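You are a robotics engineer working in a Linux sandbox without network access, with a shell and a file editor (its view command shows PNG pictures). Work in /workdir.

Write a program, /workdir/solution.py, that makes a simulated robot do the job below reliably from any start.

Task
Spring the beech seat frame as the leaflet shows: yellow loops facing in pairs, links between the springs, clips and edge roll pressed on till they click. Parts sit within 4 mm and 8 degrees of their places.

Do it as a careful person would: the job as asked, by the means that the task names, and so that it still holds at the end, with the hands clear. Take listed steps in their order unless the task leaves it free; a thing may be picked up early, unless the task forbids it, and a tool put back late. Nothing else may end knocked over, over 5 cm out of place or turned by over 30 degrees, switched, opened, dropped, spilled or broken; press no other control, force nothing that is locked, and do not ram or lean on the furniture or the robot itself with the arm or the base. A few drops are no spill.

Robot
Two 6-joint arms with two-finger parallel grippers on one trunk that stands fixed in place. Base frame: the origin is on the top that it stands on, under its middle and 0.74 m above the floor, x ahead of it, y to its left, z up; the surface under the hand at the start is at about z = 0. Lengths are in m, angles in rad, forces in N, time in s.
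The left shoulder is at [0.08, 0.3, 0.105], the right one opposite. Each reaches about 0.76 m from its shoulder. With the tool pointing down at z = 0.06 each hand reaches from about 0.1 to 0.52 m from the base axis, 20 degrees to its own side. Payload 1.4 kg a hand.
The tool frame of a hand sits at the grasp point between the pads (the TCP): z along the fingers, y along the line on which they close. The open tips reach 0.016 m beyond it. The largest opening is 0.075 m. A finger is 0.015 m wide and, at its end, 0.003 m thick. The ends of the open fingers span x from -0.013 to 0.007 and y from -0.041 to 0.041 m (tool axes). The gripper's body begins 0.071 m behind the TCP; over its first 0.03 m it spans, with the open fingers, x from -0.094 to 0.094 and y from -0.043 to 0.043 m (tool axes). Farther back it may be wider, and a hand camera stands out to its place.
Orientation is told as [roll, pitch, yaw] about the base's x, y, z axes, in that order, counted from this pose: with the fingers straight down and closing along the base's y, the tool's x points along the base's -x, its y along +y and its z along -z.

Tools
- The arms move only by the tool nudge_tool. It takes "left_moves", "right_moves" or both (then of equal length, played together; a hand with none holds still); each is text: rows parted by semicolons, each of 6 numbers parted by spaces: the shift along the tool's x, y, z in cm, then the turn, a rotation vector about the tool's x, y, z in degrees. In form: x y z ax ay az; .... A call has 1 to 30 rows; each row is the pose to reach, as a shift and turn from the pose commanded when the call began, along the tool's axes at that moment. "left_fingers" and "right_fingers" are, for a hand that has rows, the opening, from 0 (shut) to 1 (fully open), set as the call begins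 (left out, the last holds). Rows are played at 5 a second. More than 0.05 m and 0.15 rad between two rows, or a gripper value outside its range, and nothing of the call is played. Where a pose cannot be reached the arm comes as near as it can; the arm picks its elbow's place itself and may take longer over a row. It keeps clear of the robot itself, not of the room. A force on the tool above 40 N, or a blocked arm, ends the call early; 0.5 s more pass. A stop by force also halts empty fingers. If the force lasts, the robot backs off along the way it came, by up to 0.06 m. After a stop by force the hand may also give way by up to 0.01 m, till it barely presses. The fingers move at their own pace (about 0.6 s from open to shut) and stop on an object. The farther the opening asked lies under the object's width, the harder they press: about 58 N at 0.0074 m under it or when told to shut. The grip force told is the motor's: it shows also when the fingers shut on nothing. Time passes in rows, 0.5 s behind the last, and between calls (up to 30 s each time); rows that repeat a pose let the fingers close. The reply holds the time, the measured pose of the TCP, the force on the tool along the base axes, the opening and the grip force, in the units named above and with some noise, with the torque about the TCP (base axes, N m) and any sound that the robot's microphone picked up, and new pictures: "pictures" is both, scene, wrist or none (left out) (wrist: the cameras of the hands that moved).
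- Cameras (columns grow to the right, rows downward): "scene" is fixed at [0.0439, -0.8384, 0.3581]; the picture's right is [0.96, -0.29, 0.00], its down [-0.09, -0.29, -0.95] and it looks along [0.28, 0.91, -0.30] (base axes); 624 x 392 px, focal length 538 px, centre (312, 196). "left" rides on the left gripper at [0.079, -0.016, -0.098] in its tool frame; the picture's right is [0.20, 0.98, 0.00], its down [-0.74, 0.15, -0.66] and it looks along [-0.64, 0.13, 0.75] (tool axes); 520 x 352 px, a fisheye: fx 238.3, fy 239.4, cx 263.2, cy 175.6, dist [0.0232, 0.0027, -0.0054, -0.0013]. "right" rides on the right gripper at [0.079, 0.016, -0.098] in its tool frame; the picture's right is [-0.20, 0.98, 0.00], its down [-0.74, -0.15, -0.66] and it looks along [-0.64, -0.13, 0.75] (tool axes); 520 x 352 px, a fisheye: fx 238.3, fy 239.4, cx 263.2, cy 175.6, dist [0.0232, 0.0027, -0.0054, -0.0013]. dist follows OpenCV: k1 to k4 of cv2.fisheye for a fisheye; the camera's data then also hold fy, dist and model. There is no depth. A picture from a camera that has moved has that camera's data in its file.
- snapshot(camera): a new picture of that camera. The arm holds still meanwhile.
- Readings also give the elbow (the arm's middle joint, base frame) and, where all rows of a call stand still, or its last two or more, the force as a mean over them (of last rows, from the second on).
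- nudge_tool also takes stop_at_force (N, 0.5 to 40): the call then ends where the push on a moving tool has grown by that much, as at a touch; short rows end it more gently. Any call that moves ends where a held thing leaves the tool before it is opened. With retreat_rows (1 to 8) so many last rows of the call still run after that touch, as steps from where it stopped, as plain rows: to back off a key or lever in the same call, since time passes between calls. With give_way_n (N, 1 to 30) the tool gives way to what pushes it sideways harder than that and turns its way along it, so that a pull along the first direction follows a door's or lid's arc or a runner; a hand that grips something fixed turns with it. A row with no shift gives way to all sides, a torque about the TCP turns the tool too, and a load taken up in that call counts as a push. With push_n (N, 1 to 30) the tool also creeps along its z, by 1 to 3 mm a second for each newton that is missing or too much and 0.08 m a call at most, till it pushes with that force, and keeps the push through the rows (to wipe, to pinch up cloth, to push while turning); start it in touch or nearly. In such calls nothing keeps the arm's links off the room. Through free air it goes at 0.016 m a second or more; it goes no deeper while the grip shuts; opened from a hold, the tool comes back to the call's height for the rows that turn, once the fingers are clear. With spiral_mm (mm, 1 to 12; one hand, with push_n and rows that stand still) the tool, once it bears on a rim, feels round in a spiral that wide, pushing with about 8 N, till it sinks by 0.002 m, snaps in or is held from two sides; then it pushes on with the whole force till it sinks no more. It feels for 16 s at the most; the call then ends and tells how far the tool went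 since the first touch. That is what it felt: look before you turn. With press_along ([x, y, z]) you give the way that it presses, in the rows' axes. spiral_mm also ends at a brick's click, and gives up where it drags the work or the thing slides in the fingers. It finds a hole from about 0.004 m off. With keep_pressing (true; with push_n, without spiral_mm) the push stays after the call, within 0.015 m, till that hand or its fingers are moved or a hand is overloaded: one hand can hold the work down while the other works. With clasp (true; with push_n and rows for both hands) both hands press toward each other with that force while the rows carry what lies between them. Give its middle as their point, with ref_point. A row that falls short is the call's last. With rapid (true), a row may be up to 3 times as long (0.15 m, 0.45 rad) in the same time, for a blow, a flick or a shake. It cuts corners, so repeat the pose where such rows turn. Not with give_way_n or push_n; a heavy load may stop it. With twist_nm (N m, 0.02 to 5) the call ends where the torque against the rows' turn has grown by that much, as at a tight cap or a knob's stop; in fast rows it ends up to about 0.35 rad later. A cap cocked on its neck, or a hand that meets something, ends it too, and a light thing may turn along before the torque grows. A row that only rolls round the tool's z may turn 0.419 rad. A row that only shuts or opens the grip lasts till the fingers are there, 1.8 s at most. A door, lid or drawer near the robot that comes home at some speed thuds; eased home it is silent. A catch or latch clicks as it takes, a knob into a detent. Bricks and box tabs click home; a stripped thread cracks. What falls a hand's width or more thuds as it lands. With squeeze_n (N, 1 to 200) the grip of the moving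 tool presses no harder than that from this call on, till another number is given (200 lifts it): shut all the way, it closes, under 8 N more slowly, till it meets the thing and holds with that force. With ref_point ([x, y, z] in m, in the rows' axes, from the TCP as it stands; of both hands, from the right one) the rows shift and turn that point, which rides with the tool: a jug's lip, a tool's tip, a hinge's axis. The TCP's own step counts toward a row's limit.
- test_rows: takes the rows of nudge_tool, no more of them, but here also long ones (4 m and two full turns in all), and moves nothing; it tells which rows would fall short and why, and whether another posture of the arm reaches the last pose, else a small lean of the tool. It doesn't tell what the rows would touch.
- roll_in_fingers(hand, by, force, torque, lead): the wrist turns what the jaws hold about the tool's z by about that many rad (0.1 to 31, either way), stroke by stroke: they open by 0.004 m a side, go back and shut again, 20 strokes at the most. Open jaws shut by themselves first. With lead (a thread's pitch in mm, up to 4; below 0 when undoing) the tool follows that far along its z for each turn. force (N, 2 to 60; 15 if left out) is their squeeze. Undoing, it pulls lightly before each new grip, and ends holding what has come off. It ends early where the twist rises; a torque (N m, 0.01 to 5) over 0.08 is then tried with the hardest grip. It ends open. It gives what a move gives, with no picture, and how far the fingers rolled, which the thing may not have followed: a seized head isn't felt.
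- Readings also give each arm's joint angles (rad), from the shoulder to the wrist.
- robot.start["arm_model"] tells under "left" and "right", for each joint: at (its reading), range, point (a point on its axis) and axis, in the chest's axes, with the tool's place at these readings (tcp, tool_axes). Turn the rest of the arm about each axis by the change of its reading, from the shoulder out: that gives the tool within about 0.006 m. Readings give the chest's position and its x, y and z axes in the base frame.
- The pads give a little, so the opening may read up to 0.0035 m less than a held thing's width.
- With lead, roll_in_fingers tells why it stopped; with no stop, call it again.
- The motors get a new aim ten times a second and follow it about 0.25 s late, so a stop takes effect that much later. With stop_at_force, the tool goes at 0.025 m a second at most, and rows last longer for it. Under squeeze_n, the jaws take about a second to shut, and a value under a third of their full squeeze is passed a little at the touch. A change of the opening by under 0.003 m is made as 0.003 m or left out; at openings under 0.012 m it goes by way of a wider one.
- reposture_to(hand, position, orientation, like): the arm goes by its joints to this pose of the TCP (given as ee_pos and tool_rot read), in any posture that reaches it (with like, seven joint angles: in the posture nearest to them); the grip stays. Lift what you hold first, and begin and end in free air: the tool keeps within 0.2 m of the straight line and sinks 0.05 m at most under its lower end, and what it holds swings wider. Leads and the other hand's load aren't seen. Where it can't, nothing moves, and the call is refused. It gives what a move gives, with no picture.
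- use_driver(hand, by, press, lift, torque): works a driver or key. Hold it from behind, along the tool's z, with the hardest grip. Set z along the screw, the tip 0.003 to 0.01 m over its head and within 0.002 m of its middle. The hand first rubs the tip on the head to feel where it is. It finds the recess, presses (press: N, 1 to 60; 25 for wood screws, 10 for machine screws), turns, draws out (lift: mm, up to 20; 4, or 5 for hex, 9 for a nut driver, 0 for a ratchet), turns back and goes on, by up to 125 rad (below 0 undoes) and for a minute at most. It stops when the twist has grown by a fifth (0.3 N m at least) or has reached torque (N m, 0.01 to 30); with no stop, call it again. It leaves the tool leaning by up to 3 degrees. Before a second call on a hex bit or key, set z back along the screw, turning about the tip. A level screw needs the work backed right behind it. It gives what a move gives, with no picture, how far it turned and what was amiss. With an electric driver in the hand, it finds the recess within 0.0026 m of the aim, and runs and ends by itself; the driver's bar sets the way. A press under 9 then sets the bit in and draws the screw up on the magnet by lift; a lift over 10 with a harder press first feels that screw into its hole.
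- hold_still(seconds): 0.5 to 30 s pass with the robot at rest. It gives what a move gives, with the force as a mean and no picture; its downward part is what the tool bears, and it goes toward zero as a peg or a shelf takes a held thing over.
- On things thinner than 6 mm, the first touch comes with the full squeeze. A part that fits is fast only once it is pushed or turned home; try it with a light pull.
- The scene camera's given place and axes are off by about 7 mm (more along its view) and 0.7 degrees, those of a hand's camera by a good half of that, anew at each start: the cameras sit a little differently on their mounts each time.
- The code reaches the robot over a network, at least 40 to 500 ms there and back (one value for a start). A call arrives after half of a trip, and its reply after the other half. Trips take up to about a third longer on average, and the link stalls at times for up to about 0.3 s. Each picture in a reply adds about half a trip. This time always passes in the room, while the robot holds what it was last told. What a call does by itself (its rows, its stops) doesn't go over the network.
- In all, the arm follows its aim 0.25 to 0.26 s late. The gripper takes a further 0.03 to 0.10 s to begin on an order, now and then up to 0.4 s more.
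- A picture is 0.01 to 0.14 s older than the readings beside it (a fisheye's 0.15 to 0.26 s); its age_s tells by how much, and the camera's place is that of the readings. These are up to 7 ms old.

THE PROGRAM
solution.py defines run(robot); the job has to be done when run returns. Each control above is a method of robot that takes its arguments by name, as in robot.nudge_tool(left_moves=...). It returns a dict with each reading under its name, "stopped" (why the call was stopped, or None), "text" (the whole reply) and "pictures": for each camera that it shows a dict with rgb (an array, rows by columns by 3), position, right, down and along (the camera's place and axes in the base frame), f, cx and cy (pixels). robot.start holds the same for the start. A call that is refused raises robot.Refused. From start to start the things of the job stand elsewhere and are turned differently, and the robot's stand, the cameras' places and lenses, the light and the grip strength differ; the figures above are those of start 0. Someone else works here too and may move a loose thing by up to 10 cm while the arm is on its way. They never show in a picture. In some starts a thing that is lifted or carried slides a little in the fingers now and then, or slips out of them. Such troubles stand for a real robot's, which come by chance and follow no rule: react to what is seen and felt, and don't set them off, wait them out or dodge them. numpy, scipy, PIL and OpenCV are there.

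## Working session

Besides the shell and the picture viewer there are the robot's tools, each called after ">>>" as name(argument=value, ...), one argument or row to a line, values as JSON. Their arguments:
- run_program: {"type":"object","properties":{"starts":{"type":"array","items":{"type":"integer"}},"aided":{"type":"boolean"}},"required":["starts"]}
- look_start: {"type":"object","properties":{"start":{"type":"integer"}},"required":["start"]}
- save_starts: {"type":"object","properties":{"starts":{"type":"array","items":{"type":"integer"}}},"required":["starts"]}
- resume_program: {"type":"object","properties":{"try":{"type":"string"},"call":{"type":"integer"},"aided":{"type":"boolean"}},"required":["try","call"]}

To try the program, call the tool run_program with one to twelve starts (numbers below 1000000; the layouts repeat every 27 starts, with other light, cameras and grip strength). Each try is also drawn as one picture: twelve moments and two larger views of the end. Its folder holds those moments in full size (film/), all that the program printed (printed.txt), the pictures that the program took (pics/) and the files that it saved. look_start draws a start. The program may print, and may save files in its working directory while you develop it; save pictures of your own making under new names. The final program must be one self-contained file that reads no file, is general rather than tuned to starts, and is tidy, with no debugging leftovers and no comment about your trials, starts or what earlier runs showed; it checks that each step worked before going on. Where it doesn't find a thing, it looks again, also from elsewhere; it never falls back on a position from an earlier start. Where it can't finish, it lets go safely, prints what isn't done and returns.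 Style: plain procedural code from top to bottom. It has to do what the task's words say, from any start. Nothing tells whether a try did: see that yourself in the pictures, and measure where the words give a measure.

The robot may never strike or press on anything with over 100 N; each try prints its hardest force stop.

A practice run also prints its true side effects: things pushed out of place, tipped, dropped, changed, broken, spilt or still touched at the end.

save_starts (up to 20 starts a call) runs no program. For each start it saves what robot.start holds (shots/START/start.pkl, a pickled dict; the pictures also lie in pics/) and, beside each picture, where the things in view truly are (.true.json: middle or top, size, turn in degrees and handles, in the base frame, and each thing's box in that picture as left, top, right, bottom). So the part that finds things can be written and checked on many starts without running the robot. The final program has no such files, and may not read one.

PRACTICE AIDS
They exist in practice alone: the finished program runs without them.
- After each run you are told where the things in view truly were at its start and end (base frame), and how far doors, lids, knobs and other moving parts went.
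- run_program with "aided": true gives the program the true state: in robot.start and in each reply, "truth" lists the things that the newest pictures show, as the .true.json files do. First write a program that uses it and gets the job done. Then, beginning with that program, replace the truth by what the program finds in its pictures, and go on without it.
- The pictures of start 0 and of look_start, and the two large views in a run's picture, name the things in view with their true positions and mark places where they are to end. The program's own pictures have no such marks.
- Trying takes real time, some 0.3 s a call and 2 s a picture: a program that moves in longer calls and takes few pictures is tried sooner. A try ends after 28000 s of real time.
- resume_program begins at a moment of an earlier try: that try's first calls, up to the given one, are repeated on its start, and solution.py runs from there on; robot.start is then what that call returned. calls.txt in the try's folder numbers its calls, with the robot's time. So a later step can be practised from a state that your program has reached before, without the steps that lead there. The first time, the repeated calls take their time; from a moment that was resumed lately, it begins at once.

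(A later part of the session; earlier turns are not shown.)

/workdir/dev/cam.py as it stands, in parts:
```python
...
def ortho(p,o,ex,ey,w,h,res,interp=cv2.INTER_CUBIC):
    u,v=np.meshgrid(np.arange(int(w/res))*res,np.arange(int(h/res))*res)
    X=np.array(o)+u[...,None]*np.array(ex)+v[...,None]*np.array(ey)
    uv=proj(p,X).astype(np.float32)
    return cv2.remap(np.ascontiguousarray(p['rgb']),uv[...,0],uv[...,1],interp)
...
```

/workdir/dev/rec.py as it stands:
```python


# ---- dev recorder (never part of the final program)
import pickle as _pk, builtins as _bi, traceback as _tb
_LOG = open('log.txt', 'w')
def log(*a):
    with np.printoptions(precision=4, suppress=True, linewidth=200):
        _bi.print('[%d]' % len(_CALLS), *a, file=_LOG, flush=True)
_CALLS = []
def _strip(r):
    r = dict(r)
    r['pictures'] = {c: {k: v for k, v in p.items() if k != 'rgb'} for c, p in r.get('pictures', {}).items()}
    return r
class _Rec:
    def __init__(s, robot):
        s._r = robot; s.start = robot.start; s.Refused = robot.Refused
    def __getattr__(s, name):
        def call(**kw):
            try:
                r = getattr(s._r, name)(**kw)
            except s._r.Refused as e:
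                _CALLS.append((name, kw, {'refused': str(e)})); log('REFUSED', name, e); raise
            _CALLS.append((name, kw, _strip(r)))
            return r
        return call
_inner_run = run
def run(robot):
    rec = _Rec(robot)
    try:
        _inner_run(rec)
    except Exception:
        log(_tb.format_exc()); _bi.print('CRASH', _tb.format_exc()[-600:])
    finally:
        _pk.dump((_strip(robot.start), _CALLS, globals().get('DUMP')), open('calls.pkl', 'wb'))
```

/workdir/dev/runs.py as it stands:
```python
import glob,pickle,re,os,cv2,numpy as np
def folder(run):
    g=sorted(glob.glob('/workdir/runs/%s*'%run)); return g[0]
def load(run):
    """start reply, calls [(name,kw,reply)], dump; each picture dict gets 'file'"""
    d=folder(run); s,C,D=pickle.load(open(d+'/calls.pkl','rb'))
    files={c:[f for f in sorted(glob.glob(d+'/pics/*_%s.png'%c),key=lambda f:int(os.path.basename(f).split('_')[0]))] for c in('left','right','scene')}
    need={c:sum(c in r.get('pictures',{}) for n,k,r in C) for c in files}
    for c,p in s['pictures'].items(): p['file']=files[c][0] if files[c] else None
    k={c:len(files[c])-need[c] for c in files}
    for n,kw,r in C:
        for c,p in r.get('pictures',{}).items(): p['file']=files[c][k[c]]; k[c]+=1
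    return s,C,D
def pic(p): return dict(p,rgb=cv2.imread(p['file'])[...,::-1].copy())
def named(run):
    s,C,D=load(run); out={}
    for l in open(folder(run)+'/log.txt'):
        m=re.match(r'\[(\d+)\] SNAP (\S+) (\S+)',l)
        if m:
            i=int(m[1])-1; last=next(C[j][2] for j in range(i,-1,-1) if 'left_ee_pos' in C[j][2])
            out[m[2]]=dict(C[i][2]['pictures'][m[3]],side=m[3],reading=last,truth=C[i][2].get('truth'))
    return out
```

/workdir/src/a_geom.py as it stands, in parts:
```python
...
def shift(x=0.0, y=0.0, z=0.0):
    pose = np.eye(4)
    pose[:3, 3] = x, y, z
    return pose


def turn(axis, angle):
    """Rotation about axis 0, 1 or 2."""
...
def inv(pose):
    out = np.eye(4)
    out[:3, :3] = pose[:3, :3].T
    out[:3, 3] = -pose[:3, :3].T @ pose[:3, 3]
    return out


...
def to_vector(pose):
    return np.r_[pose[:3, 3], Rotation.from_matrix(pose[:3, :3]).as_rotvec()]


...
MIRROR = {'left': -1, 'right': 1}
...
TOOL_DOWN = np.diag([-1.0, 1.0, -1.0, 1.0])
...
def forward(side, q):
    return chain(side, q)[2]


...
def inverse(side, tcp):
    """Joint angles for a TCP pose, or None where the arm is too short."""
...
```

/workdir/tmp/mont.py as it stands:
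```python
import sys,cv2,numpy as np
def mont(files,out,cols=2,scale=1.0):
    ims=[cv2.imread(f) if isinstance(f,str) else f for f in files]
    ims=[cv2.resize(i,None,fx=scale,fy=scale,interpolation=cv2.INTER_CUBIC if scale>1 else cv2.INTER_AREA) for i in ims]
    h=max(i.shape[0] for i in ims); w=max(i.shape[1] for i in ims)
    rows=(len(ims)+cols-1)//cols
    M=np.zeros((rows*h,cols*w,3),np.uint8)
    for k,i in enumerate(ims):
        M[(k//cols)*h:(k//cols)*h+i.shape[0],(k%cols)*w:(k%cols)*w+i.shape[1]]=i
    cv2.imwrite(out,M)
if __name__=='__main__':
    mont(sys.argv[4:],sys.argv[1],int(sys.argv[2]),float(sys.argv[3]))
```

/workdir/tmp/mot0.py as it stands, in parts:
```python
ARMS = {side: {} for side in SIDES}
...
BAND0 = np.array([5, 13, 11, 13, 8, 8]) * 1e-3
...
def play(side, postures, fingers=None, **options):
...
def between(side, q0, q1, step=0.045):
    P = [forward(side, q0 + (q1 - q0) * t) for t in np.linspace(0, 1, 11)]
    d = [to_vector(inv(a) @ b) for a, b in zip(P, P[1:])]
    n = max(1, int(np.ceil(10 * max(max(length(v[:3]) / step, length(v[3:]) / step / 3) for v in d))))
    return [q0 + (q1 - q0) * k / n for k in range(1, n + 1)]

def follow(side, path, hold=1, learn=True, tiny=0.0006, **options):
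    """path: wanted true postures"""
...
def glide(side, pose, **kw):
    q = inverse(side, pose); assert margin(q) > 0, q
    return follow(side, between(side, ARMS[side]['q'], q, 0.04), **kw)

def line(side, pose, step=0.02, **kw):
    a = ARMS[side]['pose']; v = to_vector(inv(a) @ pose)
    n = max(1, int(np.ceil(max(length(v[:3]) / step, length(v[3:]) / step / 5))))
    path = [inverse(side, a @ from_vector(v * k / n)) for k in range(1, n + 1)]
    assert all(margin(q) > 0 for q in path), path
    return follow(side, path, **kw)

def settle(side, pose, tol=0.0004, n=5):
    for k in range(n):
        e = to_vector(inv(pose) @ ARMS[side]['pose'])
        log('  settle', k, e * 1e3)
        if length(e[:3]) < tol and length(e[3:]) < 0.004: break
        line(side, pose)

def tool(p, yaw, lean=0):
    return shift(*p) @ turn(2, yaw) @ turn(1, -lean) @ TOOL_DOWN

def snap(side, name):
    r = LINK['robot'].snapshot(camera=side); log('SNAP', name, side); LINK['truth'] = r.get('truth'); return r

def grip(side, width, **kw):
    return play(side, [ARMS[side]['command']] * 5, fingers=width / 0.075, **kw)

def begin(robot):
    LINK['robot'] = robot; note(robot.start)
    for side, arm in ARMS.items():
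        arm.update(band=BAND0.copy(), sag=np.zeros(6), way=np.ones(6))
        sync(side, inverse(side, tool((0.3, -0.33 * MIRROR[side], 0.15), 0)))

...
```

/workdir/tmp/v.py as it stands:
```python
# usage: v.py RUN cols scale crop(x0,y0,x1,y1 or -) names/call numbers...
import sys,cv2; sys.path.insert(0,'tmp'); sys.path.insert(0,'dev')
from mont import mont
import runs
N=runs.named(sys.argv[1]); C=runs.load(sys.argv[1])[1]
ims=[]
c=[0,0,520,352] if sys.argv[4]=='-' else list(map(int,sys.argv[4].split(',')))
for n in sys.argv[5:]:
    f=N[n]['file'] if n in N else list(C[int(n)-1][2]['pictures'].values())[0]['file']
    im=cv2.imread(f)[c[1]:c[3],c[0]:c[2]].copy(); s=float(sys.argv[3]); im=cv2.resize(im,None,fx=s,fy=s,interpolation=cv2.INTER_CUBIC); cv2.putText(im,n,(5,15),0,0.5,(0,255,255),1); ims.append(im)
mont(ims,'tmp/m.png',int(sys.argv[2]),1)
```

View /workdir/tmp/m.png

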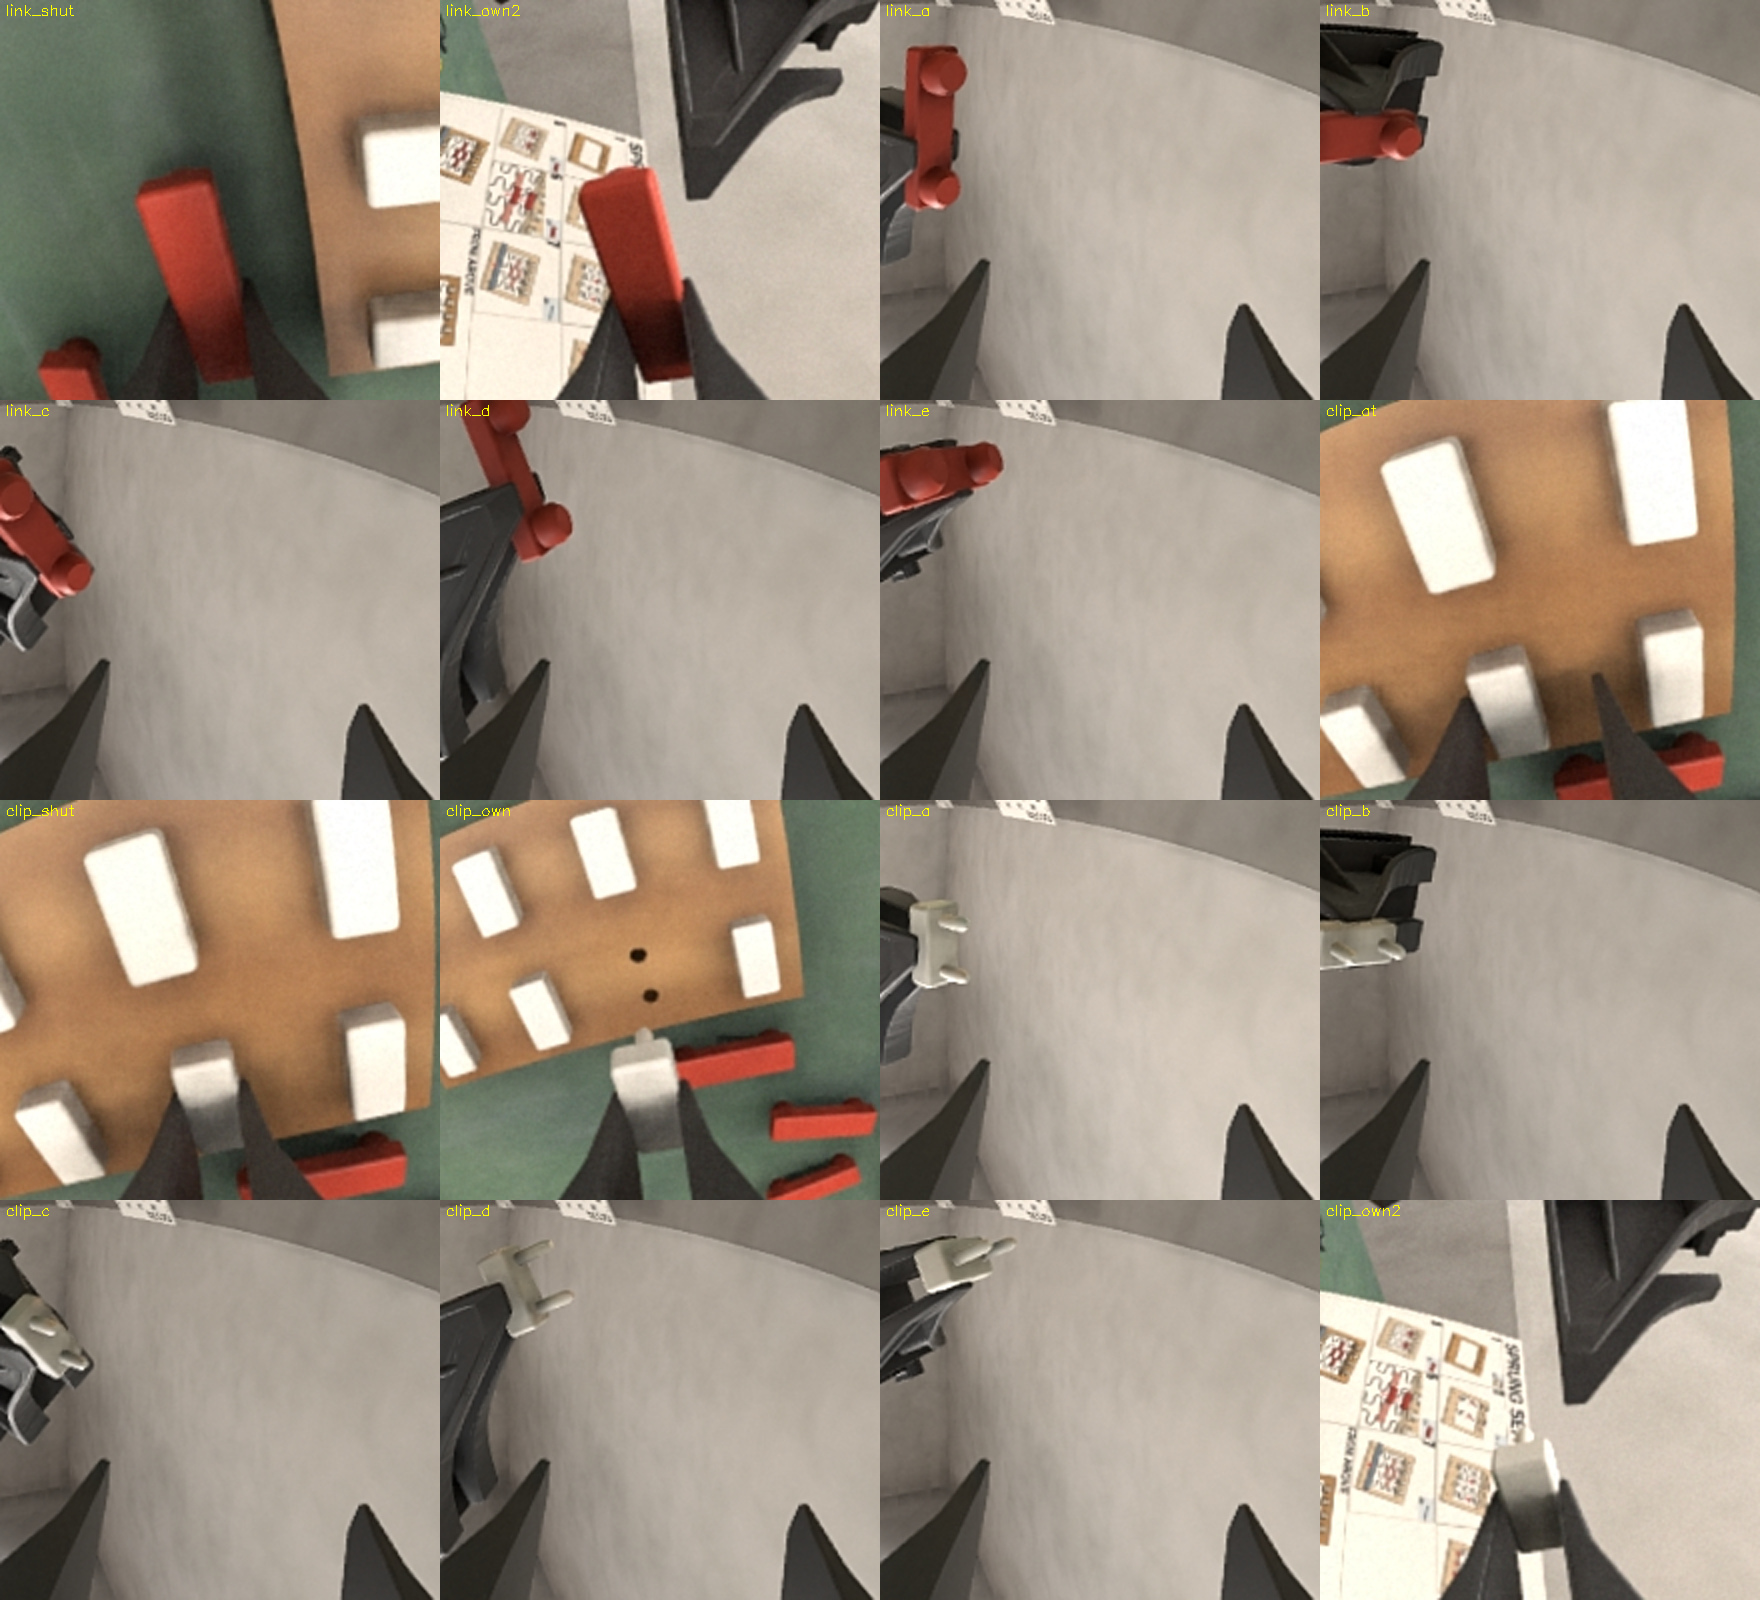

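```bash
cd /workdir
python3 -c "
import sys; sys.path.insert(0,'dev')
import runs,numpy as np
np.set_printoptions(precision=1,suppress=True,linewidth=200,sign=' ')
s,C,D=runs.load('013'); p=None
for n,side,c,q in D:
    if side!='right': continue
    if p is not None and (n<22 or 48<n<64): print(n,'dc',(c-p[0])*1e3,'dq',(q-p[1])*1e3,'lag',(c-q)*1e3)
    p=(c,q)
"
```

```text
4 dc [ -12.9   28.4  172.8 -214.2    0.    16.8] dq [  -6.2   17.1  180.  -220.9    3.     1.8] lag [-4.5 14.1  1.7 -6.9  4.9  7.8]
5 dc [ 10.   11.3 -29.2  32.7 -15.7 -16. ] dq [  5.1  12.1 -10.5  13.3  -3.4  -3.9] lag [  0.4  13.3 -17.   12.5  -7.5  -4.3]
6 dc [ -6.6 -26.8  22.  -26.   16.   15. ] dq [-5.5 -2.7  3.2 -9.1  0.5  2.5] lag [ -0.7 -10.9   1.8  -4.4   8.    8.2]
7 dc [  6.3  26.    0.   19.4   0.    0. ] dq [ 3.7  6.5 -2.5  8.5  1.   1.7] lag [ 2.   8.6  4.3  6.5  7.   6.6]
8 dc [  0.  -24.2   0.1 -16.9 -15.3 -12.1] dq [ 0.  -2.6  2.6 -3.4 -2.8 -1. ] lag [  1.9 -12.9   1.9  -7.   -5.4  -4.6]
9 dc [ 0.  -2.   0.  -2.6 15.5  0. ] dq [ 0.5 -3.8  1.  -0.9  3.9 -1.5] lag [  1.5 -11.1   0.9  -8.7   6.2  -3.1]
11 dc [  0.   55.1  64.7 -98.2 -13.5  12.6] dq [  0.4  33.8  56.7 -94.   -2.8   3.4] lag [  1.1  10.2   8.9 -12.9  -4.4   6.1]
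12 dc [ -4.    0.    7.   -4.2  11.6 -12.8] dq [ -1.5   0.5   9.5 -10.2   2.2  -1.5] lag [-1.4  9.7  6.4 -6.9  5.  -5.2]
13 dc [  4.4 -21.5 -21.3  19.5 -10.6   0. ] dq [ 2.6 -0.5 -1.9  2.4 -0.  -0.4] lag [  0.4 -11.3 -13.1  10.2  -5.7  -4.7]
14 dc [-4.9  0.  -0.6  3.5 -1.2  0. ] dq [-5.  -0.7 -6.8  5.7 -1.4 -0. ] lag [  0.5 -10.7  -6.9   8.   -5.5  -4.7]
15 dc [  5.6   0.   25.6 -19.3   0.    0. ] dq [ 2.6 -0.5 13.  -8.   0.2 -4.4] lag [  3.6 -10.2   5.8  -3.2  -5.7  -0.3]
16 dc [  0.6  21.4 -19.4  17.1   0.   10.7] dq [ 0.7  2.6 -3.5  3.5  1.   2.7] lag [  3.5   8.5 -10.2  10.4  -6.7   7.7]
18 dc [ 0.  0.  0.  0.  0.  0.] dq [-0.5 -0.4 -0.3 -0.1 -1.8 -0.5] lag [ 4.   8.9 -9.9 10.5 -4.8  8.2]
20 dc [  0.  -58.7 -82.  118.2  10.6   1.6] dq [  0.2 -36.6 -75.4 112.8   1.8   0.2] lag [  3.8 -13.2 -16.5  15.9   3.9   9.5]
49 dc [  17.9   51.5  193.9 -215.9   -1.    21.3] dq [  12.9   31.8  192.1 -205.7   -5.6    9.9] lag [  5.9  12.5   2.4 -11.2  -6.7   8.7]
50 dc [-11.6 -21.6   1.8 -10.2  22.  -16.5] dq [-3.8 -0.3  2.  -8.9  9.6 -2.7] lag [ -2.   -8.8   2.2 -12.4   5.7  -5. ]
51 dc [ -2.8  -1.7   0.   -1.2 -17.9  -2.4] dq [-2.9  0.1 -0.5 -0.7 -5.9 -2.9] lag [ -1.9 -10.6   2.8 -12.9  -6.3  -4.5]
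53 dc [   0.    48.9   71.4 -101.5    0.     0. ] dq [  -0.5   25.7   73.2 -108.1   -0.3    0.5] lag [-1.4 12.6  1.  -6.3 -6.1 -5. ]
54 dc [  0.    1.9 -13.8  22.   12.4   0. ] dq [-1.9 10.9 -4.8  7.6  2.5 -3.9] lag [ 0.5  3.5 -8.   8.1  3.8 -1.1]
55 dc [  7.9 -32.2  12.5 -15.3 -12.   14.3] dq [  4.  -10.5   2.5  -4.   -3.8   4. ] lag [  4.4 -18.2   2.   -3.3  -4.3   9.1]
56 dc [-7.8 23.2  1.  14.4 10.2  0. ] dq [-3.5  0.6 -0.6  5.5  2.   3.5] lag [ 0.1  4.4  3.6  5.6  3.8  5.6]
57 dc [  6.3   0.8   1.6 -11.3   0.  -13.7] dq [ 5.9  3.5 -0.5 -0.2  3.6 -5.1] lag [ 0.4  1.7  5.8 -5.5  0.3 -3. ]
58 dc [ -6.2 -25.2   2.2  -2.2  -8.2  13.6] dq [-3.6 -6.8  2.3 -2.1 -2.8  3.4] lag [ -2.2 -16.6   5.7  -5.6  -5.1   7.1]
60 dc [ 0.  0.  0.  0.  0.  0.] dq [-1.5  0.7 -1.1  1.9  2.8  0.5] lag [ -0.7 -17.4   6.7  -7.5  -7.8   6.6]
62 dc [  3.7 -29.8 -97.1 132.   -0.8 -12.2] dq [  1.8 -29.1 -84.1 113.2  -0.   -3.2] lag [  1.2 -18.1  -6.3  11.3  -8.6  -2.3]
```

```bash
cd /workdir && python3 -c "
import sys; sys.path.insert(0,'dev')
import runs,numpy as np,cv2
from cam import *
N=runs.named('013'); p=runs.pic(N['roll_look'])
im=ortho(p,(0.62,0.05,0.015),(0,-1,0),(-1,0,0),0.3,0.45,0.001)
cv2.imwrite('tmp/m.png',np.hstack([im[:352,:,::-1],p['rgb'][...,::-1]]))
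b=(im[...,2].astype(int)-im[...,0]>35)&(im[...,2]>im[...,1]); v,u=np.nonzero(b); print(0.62-v.min()*1e-3,0.62-v.max()*1e-3,np.polyfit(0.62-v*1e-3,0.05-u*1e-3,1))
"
```

```text
0.61 0.324 [ 0.07808061 -0.14721208]
```

View /workdir/tmp/m.png

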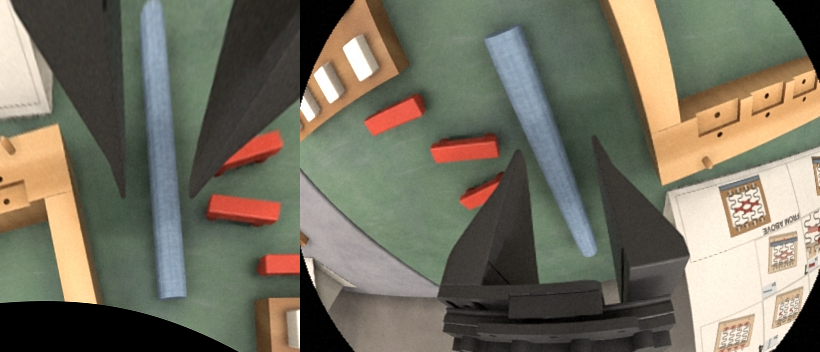

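```bash
cd /workdir && cat > tmp/e2.py <<'EOF'

def show(h, name):
    o = 'left' if h == 'right' else 'right'; m = MIRROR[h]
    snap(h, name + '_own')
    glide(h, tool((0.3, -0.2 * m, 0.16), 0))
    A = shift(0.36, -0.03 * m, 0.27) @ turn(2, m * 1.1) @ turn(1, -np.pi / 2) @ TOOL_DOWN
    glide(h, shift(0,0,0.0) @ A @ turn(2, -1.5)); 
    B = shift(0.33, 0.09 * m, 0.31) @ turn(2, -m * 1.3) @ turn(1, -np.pi / 2) @ TOOL_DOWN
    glide(o, tool((0.3, 0.3 * m, 0.16), 0)); glide(o, shift(0, 0.08, 0) @ B); glide(o, B, hold=2); snap(o, name + '_a'); snap(h, name + '_own2')
    glide(o, shift(-0.07, 0.0, 0) @ B, hold=2); snap(o, name + '_b')
    glide(o, shift(-0.07, 0.0, -0.03) @ B, hold=2); snap(o, name + '_c')
    glide(o, shift(0.1, -0.05, 0.0) @ B, hold=2); snap(o, name + '_d')
    glide(o, shift(0, 0.08, 0) @ B); glide(o, tool((0.3, 0.36 * m, 0.16), 0))
    glide(h, tool((0.3, -0.2 * m, 0.16), 0))

def run(robot):
    begin(robot); h = 'right'; arm = ARMS[h]; rng = np.random.default_rng(1)
    q0 = inverse(h, tool((0.38, -0.1, 0.1), 0.8)); follow(h, between(h, arm['q'], q0, 0.04)); log('RAMP')
    for a in list(range(0, 24, 2)) + list(range(24, -24, -2)) + list(range(-24, 2, 2)): play(h, [q0 + a * 1e-3])
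    for name, amps in (('D1', [2, -1.6, 1.3, -1.1, 0.9, -0.7, 0.5, 0]), ('D2', [2, 2, -1.7, -1.7, 1.4, 1.4, -1.2, -1.2, 1, 1, -0.8, -0.8, 0.6, 0.6, -0.4, -0.4, 0]), ('D3', [3 * (-1) ** k * (1 - k / 20) for k in range(21)])):
        log(name)
        for k in range(8):
            q = q0 + rng.normal(0, 0.008, 6); play(h, [q + a * BAND0 for a in amps])
    log('S3')
    P = forward(h, q0)
    for k in range(8):
        play(h, [inverse(h, shift(0, 0, z) @ P) for z in (0.015, 0.03, 0.03, 0.02, 0.012, 0.006, 0.002, 0)])
    log('ROLL')
    P = tool((0.479, -0.11, 0.022), 0.05, 0.15)
    glide(h, shift(0, 0, 0.06) @ P, fingers=0.9); line(h, shift(0, 0, 0.025) @ P); line(h, P, step=0.008); settle(h, P, n=2); snap(h, 'roll_at')
    grip(h, 0); log('width', arm['width']); snap(h, 'roll_shut'); line(h, shift(0, 0, 0.08) @ P); show(h, 'roll')
    glide(h, shift(0, 0, 0.06) @ P); line(h, shift(0, 0, 0.02) @ P); line(h, P, step=0.005); grip(h, 0.05); line(h, shift(0, 0, 0.06) @ P)
EOF
cat src/a_geom.py tmp/mot0.py tmp/e2.py dev/rec.py > solution.py; python3 tmp/dry.py 0
```

```text
CRASH  for row in rows)}, **options))
             ~~~~~~~~~~~~~~~~~~~~~~~~^^^^^^^^^^^^^^^^^^^^^^^^^^^^^^^^^^^^^^^^^^^^^^^^^^^^^^^^^^^^^^^^^^^^^^^^^^^^^^^^^^^^^^^^^^^^^^
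  File "/workdir/solution.py", line 281, in call
    r = getattr(s._r, name)(**kw)
  File "/workdir/tmp/dry.py", line 27, in nudge_tool
    v=g['to_vector'](g['inv'](a)@b); assert np.linalg.norm(v[:3])<=0.05 and np.linalg.norm(v[3:])<=0.15,v
                                            ^^^^^^^^^^^^^^^^^^^^^^^^^^^^^^^^^^^^^^^^^^^^^^^^^^^^^^^^^^^
AssertionError: [-0.02706305 -0.01173472 -0.0402416  -0.00052847 -0.22150714 -0.01829603]

68
```

```bash
cd /workdir && sed -i 's/for k in range(8):\n        play(h, \[inverse/X/; s/play(h, \[inverse(h, shift(0, 0, z) @ P) for z in (0.015, 0.03, 0.03, 0.02, 0.012, 0.006, 0.002, 0)\])/play(h, [inverse(h, shift(0, 0, z) @ P) for z in (0.015, 0.03, 0.03, 0.02, 0.012, 0.006, 0.002, 0)])/' tmp/e2.py; cat /tmp/dry/log.txt | head -12; python3 - <<'EOF'
import re
s=open('/workdir/tmp/e2.py').read()
s=s.replace("[3 * (-1) ** k * (1 - k / 20) for k in range(21)]","[1.8 * (-1) ** k * (1 - k / 20) for k in range(21)]")
open('/workdir/tmp/e2.py','w').write(s)
EOF
cat src/a_geom.py tmp/mot0.py tmp/e2.py dev/rec.py > solution.py; python3 tmp/dry.py 0
```

```text
[3] RAMP
[52] D1
[60] D2
[68] D3
[68] Traceback (most recent call last):
  File "/workdir/solution.py", line 291, in run
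    _inner_run(rec)
    ~~~~~~~~~~^^^^^
  File "/workdir/solution.py", line 252, in run
    q = q0 + rng.normal(0, 0.008, 6); play(h, [q + a * BAND0 for a in amps])
                                      ~~~~^^^^^^^^^^^^^^^^^^^^^^^^^^^^^^^^^^
  File "/workdir/solution.py", line 157, in play
113
```

>>> run_program(
  starts=[81],
)

```text
start 81: the program ran to its end; ended at 202 s after 115 calls; force stops 0; side effects: none; picture: runs/014_start81/film.png
truly, at the start (base frame, m): beech seat frame middle [0.32, 0.131, 0.022], turned 102.0 degrees; zigzag spring middle [0.255, 0.474, 0.01], turned -8.0 degrees; zigzag spring middle [0.339, 0.472, 0.01], turned 0.0 degrees; zigzag spring middle [0.431, 0.491, 0.01], turned -179.0 degrees; zigzag spring middle [0.503, 0.458, 0.01], turned -2.0 degrees; spring link middle [0.356, -0.218, 0.01], turned -91.0 degrees; spring link middle [0.413, -0.17, 0.01], turned -102.0 degrees; spring link middle [0.471, -0.177, 0.01], turned -76.0 degrees; spring link middle [0.548, -0.21, 0.01], turned 174.0 degrees; spring clip middle [0.242, -0.203, 0.019], turned -91.0 degrees; spring clip middle [0.241, -0.249, 0.019], turned -91.0 degrees; spring clip middle [0.24, -0.295, 0.019], turned -91.0 degrees; spring clip middle [0.24, -0.341, 0.019], turned -91.0 degrees; spring clip middle [0.298, -0.204, 0.019], turned -91.0 degrees; spring clip middle [0.297, -0.25, 0.019], turned -91.0 degrees; spring clip middle [0.296, -0.296, 0.019], turned -91.0 degrees
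truly, at the end (base frame, m): beech seat frame middle [0.32, 0.131, 0.022], turned 102.0 degrees; zigzag spring middle [0.431, 0.491, 0.01], turned -179.0 degrees; zigzag spring middle [0.503, 0.458, 0.01], turned -2.0 degrees; spring link middle [0.356, -0.218, 0.01], turned -91.0 degrees; spring link middle [0.413, -0.17, 0.01], turned -102.0 degrees; spring link middle [0.471, -0.177, 0.01], turned -76.0 degrees; spring link middle [0.548, -0.21, 0.01], turned 174.0 degrees; spring clip middle [0.242, -0.203, 0.019], turned -91.0 degrees; spring clip middle [0.241, -0.249, 0.019], turned -91.0 degrees; spring clip middle [0.24, -0.295, 0.019], turned -91.0 degrees; spring clip middle [0.24, -0.341, 0.019], turned -91.0 degrees; spring clip middle [0.298, -0.204, 0.019], turned -91.0 degrees; spring clip middle [0.297, -0.25, 0.019], turned -91.0 degrees; spring clip middle [0.296, -0.296, 0.019], turned -91.0 degrees; spring clip middle [0.296, -0.342, 0.019], turned -91.0 degrees; edge roll middle [0.481, -0.105, 0.013], turned 1.0 degrees
```

```bash
cd /workdir && grep -v settle runs/014_start81/log.txt | cut -c1-200 | grep -v SNAP; python3 -c "
import sys; sys.path.insert(0,'dev')
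import runs,numpy as np
np.set_printoptions(precision=1,suppress=True,linewidth=200,sign=' ',floatmode='fixed')
s,C,D=runs.load('014'); q0=None
for n,side,c,q in D:
    if n==4: q0=c
    if 4<=n<=52 and n%2==0: print(n,'c %5.1f'%((c-q0)[0]*1e3),'q',(q-q0)*1e3)
    if 52<n<=84: print(n,'lag',(c-q)*1e3)
"; python3 tmp/v.py 014 3 1.1 - roll_shut roll_own2 roll_a roll_b roll_c roll_d
```

```text
[3] RAMP
[52] D1
[60] D2
[68] D3
[76] S3
[84] ROLL
[91] width 0.0248
4 c   0.0 q [-2.0  0.5  3.5 -6.9 -0.6 -1.0]
6 c   4.0 q [-2.5 -0.2  4.7 -4.0 -2.0 -1.5]
8 c   8.0 q [ 1.0 -0.3  5.2 -1.0  0.9  0.0]
10 c  12.0 q [ 5.8 -0.1 16.7  2.3  2.1  0.9]
12 c  16.0 q [  8.9   3.3  20.2  11.4   4.3   8.0]
14 c  20.0 q [ 13.8   2.4  26.1  10.6   8.2   9.0]
16 c  24.0 q [ 17.3  12.5  25.5  14.6  12.8  14.6]
18 c  20.0 q [ 16.6  14.4  22.3  18.1  11.3  13.9]
20 c  16.0 q [ 16.1  15.3  19.7  17.5  12.7  15.4]
22 c  12.0 q [ 13.6  13.6  17.6  14.4  11.4  14.9]
24 c   8.0 q [ 11.6  14.3  14.7  14.1   8.9  13.8]
26 c   4.0 q [ 10.4  16.1   3.6  14.2   9.0  14.5]
28 c   0.0 q [  5.6  14.1   3.8   9.5   5.7   9.7]
30 c  -4.0 q [ 2.6 13.2 -7.0  6.9  5.9  5.6]
32 c  -8.0 q [ -2.1  13.0 -10.4   6.2   1.9   3.9]
34 c -12.0 q [-3.2  6.7 -5.5 -3.6  1.5 -3.2]
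36 c -16.0 q [ -9.0   0.9  -8.1 -11.7  -2.2  -4.0]
38 c -20.0 q [-14.5   0.3 -21.3 -11.2  -7.5 -11.4]
40 c -24.0 q [-18.9 -12.4 -19.9 -20.3 -12.5 -17.6]
42 c -20.0 q [-18.6 -12.5 -19.7 -20.3 -12.5 -16.3]
44 c -16.0 q [-16.6 -13.5  -9.9 -20.9 -12.6 -17.3]
46 c -12.0 q [-14.2 -12.2 -10.4 -13.0 -10.5 -17.1]
48 c  -8.0 q [-13.6 -11.8  -9.0  -9.4 -11.3 -16.5]
50 c  -4.0 q [-8.4 -9.3 -6.3 -4.0 -8.6 -9.4]
52 c   0.0 q [-5.7 -9.0 -1.3 -2.3 -7.9 -4.7]
53 lag [ 1.9 -3.1 -4.9  1.3  4.0  0.7]
54 lag [-0.7 -2.5 -3.1 -3.5 -1.9  1.9]
55 lag [-1.5 -3.9  2.2 -3.5 -0.8  0.1]
56 lag [ 0.1 -2.2 -8.9  3.9  0.5  1.4]
57 lag [-0.1 -8.6 -1.0 -2.4 -1.7  0.3]
58 lag [ 1.8 -3.3  0.2 -3.4 -1.2 -1.8]
59 lag [ 0.1 -4.9 -0.3 -2.5 -1.9  1.8]
60 lag [ 2.4 -2.2  0.4  1.5  4.0  3.9]
61 lag [-0.6 -2.6 -1.6 -1.8  0.8 -1.4]
62 lag [ 1.1 -2.1 -1.0 -2.7  0.3 -0.4]
63 lag [ 2.9 -4.2 -0.9 -0.2  1.6 -0.3]
64 lag [-3.2  3.5 -4.3 -4.3  0.6  0.6]
65 lag [-0.5  6.2 -7.2  1.4 -1.1  2.1]
66 lag [-1.6 -2.0  4.5 -1.0 -1.3 -2.3]
67 lag [ 1.3 -2.9  4.6  1.0  2.0 -1.0]
68 lag [-0.2 -3.6 -7.9  4.3  0.7  1.7]
69 lag [-2.5 -4.8  5.0 -2.2 -1.8 -0.5]
70 lag [-1.0 -0.2  0.8 -3.6  0.4  0.9]
71 lag [ 0.7 -2.8  6.8 -4.7  1.5  3.5]
72 lag [ 0.1 -3.3  1.0 -3.4  0.1  2.1]
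73 lag [ 1.6 -5.9 -1.7 -0.4  0.1 -1.6]
74 lag [-0.4 -0.1  0.7 -1.7 -1.7  2.8]
75 lag [ 1.5 -2.8 -2.9 -0.2 -2.6 -2.9]
76 lag [ -0.3  -1.6 -12.6   5.0  -0.1   0.2]
77 lag [ -0.9  -1.4   6.5 -12.4   0.4   0.1]
78 lag [ -1.6  -3.0  12.1 -13.4   1.1  -0.6]
79 lag [-2.0 -1.4  3.7 -9.6  0.5 -1.0]
80 lag [ 1.1  0.4  4.1 -7.8  1.3  0.1]
81 lag [-0.7  1.0  1.0 -7.4  0.9  0.3]
82 lag [-0.8  0.4 -1.5 -6.2  0.4  0.2]
83 lag [ -0.3  -1.6  14.5 -12.9   0.0  -1.3]
84 lag [-0.6 -1.9  4.6 -9.9  0.4  0.4]
```

View /workdir/tmp/m.png

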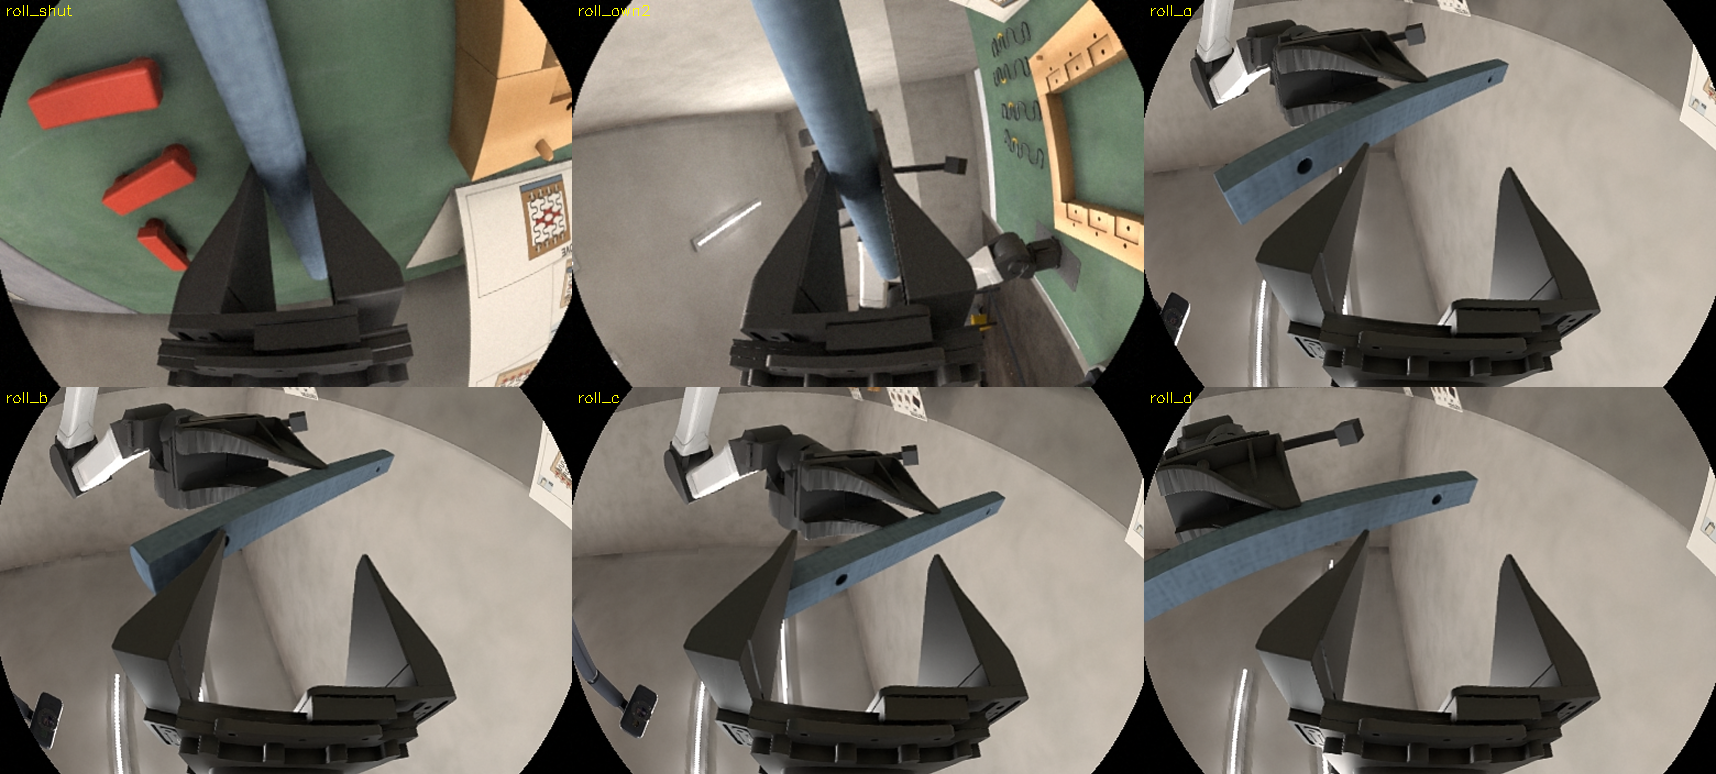

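```bash
cd /workdir && python3 -c "
import sys; sys.path.insert(0,'dev')
import runs,numpy as np
exec(open('src/a_geom.py').read())
np.set_printoptions(precision=1,suppress=True,linewidth=200,sign=' ',floatmode='fixed')
s,C,D=runs.load('014'); q0=None
for n,side,c,q in D:
    r=C[n-1][2]; j=np.delete(r['right_joint angles'],2)
    if 76<n<=84 or 16<n<24: 
        e=to_vector(inv(forward(side,c))@forward(side,q))*1e3
        print(n,'lag',(c-q)*1e3,'jointread',(c-j)*1e3,'err',e,'F',np.array(r['right_force']), r['left_ee_pos'],r['left_tool_rot'],r['time'])
"
```

```text
17 lag [ 4.4  6.9  0.7  2.0  8.4  7.1] jointread [ 5.6  6.6 -0.0  2.1  9.8  6.6] err [ -0.5  -0.7  -2.3  -6.7 -11.0  -2.5] F [-2.3 -2.9 -0.9] [0.301, 0.3289, 0.1501] [-0.007, 0.005, 0.006] 15.6
18 lag [ 3.4  5.6 -2.3  1.9  8.7  6.1] jointread [ 3.6  6.6 -2.0  2.1  7.8  5.6] err [ 0.1 -0.1 -1.3 -7.7 -6.8 -2.6] F [-1.3 -1.4 -0.1] [0.301, 0.3289, 0.15] [-0.007, 0.005, 0.006] 16.3
19 lag [ 1.4  5.7 -5.7  3.4  5.7  2.2] jointread [ 1.6  4.6 -4.0  1.1  5.8  2.6] err [ 0.4  0.4 -0.6 -5.0 -4.5 -0.7] F [ 2.0  1.4  1.6] [0.301, 0.3289, 0.15] [-0.007, 0.005, 0.007] 17.1
20 lag [-0.1  0.7 -3.7 -1.5  3.3  0.6] jointread [-0.4  0.6 -3.0 -1.9  3.8  0.6] err [ 1.0  0.8  0.5 -4.1  3.8 -0.8] F [-4.0 -2.6 -0.8] [0.3009, 0.3289, 0.15] [-0.007, 0.005, 0.007] 17.9
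21 lag [ 0.6  0.9 -8.0  0.1  4.0 -0.6] jointread [ 0.6  0.6 -7.0 -0.9  3.8 -0.4] err [ 1.6  0.8  1.4 -5.3  6.0  1.2] F [ 2.0  0.9  0.3] [0.3009, 0.329, 0.15] [-0.007, 0.005, 0.007] 18.6
22 lag [-1.6 -1.6 -5.6 -2.4  0.6 -2.9] jointread [-1.4 -3.4 -3.0 -4.9  1.8 -2.4] err [ 1.6  1.2  1.6 -2.5  9.3  1.1] F [-2.8 -1.1 -1.8] [0.3009, 0.329, 0.15] [-0.007, 0.005, 0.007] 19.4
23 lag [-2.7 -3.5 -5.8 -4.4 -1.0 -4.9] jointread [-1.4 -5.4 -4.0 -6.9 -0.2 -4.4] err [ 2.1  1.5  2.2 -1.7 13.6  2.1] F [-2.5 -1.5 -1.7] [0.3009, 0.329, 0.15] [-0.007, 0.005, 0.007] 20.2
77 lag [ -0.9  -1.4   6.5 -12.4   0.4   0.1] jointread [ -1.4  -1.4   7.0 -12.9  -0.2  -0.4] err [ 1.4  0.7 -1.4 -2.0  7.0 -1.0] F [ 2.2  1.3  0.6] [0.2999, 0.3293, 0.1498] [-0.007, 0.005, 0.005] 132.4
78 lag [ -1.6  -3.0  12.1 -13.4   1.1  -0.6] jointread [ -1.4  -1.4  13.0 -12.9  -0.2  -0.4] err [ 0.3  0.9 -2.0 -2.0  4.0 -1.0] F [-0.8  0.4  1.0] [0.2999, 0.3293, 0.1498] [-0.007, 0.005, 0.005] 134.5
79 lag [-2.0 -1.4  3.7 -9.6  0.5 -1.0] jointread [-2.4 -1.4  4.0 -9.9 -0.2 -0.4] err [ 1.3  1.1 -0.7 -2.0  7.0 -1.0] F [ 0.1 -0.4  1.1] [0.2999, 0.3293, 0.1498] [-0.007, 0.005, 0.005] 136.7
80 lag [ 1.1  0.4  4.1 -7.8  1.3  0.1] jointread [ 0.6 -1.4  6.0 -9.9 -0.2 -0.4] err [ 1.0  0.0 -1.3 -2.0  3.0  1.0] F [ 5.8  4.0  2.4] [0.2999, 0.3293, 0.1498] [-0.007, 0.005, 0.005] 138.9
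81 lag [-0.7  1.0  1.0 -7.4  0.9  0.3] jointread [-1.4 -1.4  6.0 -9.9 -0.2 -0.4] err [ 1.4  0.7 -0.9 -2.0  5.0 -1.0] F [ 3.8  2.3  0.8] [0.2999, 0.3293, 0.1498] [-0.007, 0.005, 0.005] 141.0
82 lag [-0.8  0.4 -1.5 -6.2  0.4  0.2] jointread [-1.4 -1.4 -0.0 -7.9 -0.2 -0.4] err [ 1.7  0.7 -0.1 -2.0  7.0 -1.0] F [ 3.3  1.9  1.3] [0.2999, 0.3293, 0.1498] [-0.007, 0.005, 0.005] 143.2
83 lag [ -0.3  -1.6  14.5 -12.9   0.0  -1.3] jointread [ -1.4  -1.4  16.0 -14.9  -0.2  -0.4] err [-0.1  0.1 -3.0 -0.0  0.0  1.0] F [ 1.3  0.2  1.8] [0.2999, 0.3293, 0.1498] [-0.007, 0.005, 0.005] 145.4
84 lag [-0.6 -1.9  4.6 -9.9  0.4  0.4] jointread [-1.4 -1.4  4.0 -9.9 -0.2 -0.4] err [ 1.3  0.6 -0.7 -2.0  7.0 -1.0] F [ 2.1  2.0  0.8] [0.2999, 0.3293, 0.1498] [-0.007, 0.005, 0.005] 147.5
```

```bash
cd /workdir
cat > tmp/col.py <<'EOF'
import sys,pickle,glob,numpy as np,cv2
sys.path.insert(0,'tmp'); from mont import mont
def table(rgb):
    f=cv2.GaussianBlur(rgb.astype(np.float32),(0,0),0.8)+4; L=np.log(f)
    g=(L[...,1]-L[...,0]>0.12)&(L[...,1]-L[...,2]>0.05)&(f[...,1]>40)
    return np.median(L[g],0),L,g.mean()
H=np.zeros((300,400)); 
for s in range(0,30):
    st=pickle.load(open(f'shots/{s}/start.pkl','rb')); o=''
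    for c in('left','right'):
        t,L,fr=table(st['pictures'][c]['rgb']); o+=' %s %.2f %.2f f%.2f |'%(np.exp(t).astype(int),t[0]-t[1],t[2]-t[1],fr)
    if s%2==0: print(s,o)
ims=[]
for run in ('012_start0','012_start2','012_start4','012_start11','007_start81','009_start9'):
    H=np.zeros((300,400)); C=np.zeros((300,400,3))
    for f in sorted(glob.glob(f'runs/{run}/pics/*[lt].png')+glob.glob(f'runs/{run}/pics/*right.png'))[::2]:
        rgb=cv2.imread(f)[...,::-1]; t,L,fr=table(rgb); d=L-t
        ok=(d[...,1]>-0.9)|(d[...,0]>0)
        a=((d[...,0]-d[...,1]+0.5)*150).astype(int)[ok].clip(0,399); b=((1-(d[...,2]-d[...,1]))*100).astype(int)[ok].clip(0,299)
        np.add.at(H,(b,a),1); np.add.at(C,(b,a),rgb[ok])
    im=(C/np.maximum(H,1)[...,None]*0.6+60)*np.clip(np.log10(H+1)/2.2,0,1)[...,None]**1.5
    im=np.ascontiguousarray(im[...,::-1].astype(np.uint8))
    for x in np.arange(-0.5,2.2,0.5): im[::4,int((x+0.5)*150)%400]=120
    for y in np.arange(-1.5,1,0.5): im[int((1-y)*100),::4]=120
    ims.append(im)
mont(ims,'tmp/m.png',3,1.3)
EOF
python3 tmp/col.py
```

```text
0  [ 95 119 102] -0.23 -0.16 f0.40 | [ 91 112  95] -0.20 -0.16 f0.38 |
2  [79 96 81] -0.19 -0.17 f0.45 | [ 86 108  94] -0.23 -0.14 f0.41 |
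4  [74 97 85] -0.27 -0.13 f0.45 | [124 149 126] -0.18 -0.17 f0.42 |
6  [114 132 104] -0.15 -0.23 f0.29 | [ 90 103  78] -0.14 -0.27 f0.13 |
8  [86 99 82] -0.13 -0.18 f0.22 | [ 92 107  85] -0.15 -0.23 f0.40 |
10  [102 128 112] -0.23 -0.13 f0.41 | [ 88 110  94] -0.23 -0.15 f0.29 |
12  [101 128 112] -0.24 -0.14 f0.45 | [105 129 110] -0.20 -0.16 f0.38 |
14  [102 123 104] -0.19 -0.17 f0.47 | [120 150 133] -0.22 -0.12 f0.36 |
16  [ 96 112  92] -0.15 -0.20 f0.41 | [86 99 79] -0.14 -0.22 f0.16 |
18  [119 138 111] -0.15 -0.21 f0.39 | [108 128 105] -0.17 -0.21 f0.39 |
20  [105 122 106] -0.15 -0.14 f0.39 | [133 163 143] -0.20 -0.13 f0.34 |
22  [80 96 82] -0.18 -0.16 f0.47 | [53 66 58] -0.22 -0.13 f0.40 |
24  [114 130 107] -0.13 -0.19 f0.15 | [ 97 119 104] -0.20 -0.13 f0.37 |
26  [ 98 120 101] -0.20 -0.18 f0.40 | [ 92 110  91] -0.18 -0.20 f0.37 |
28  [114 136 118] -0.17 -0.14 f0.41 | [101 124 110] -0.20 -0.12 f0.34 |
```

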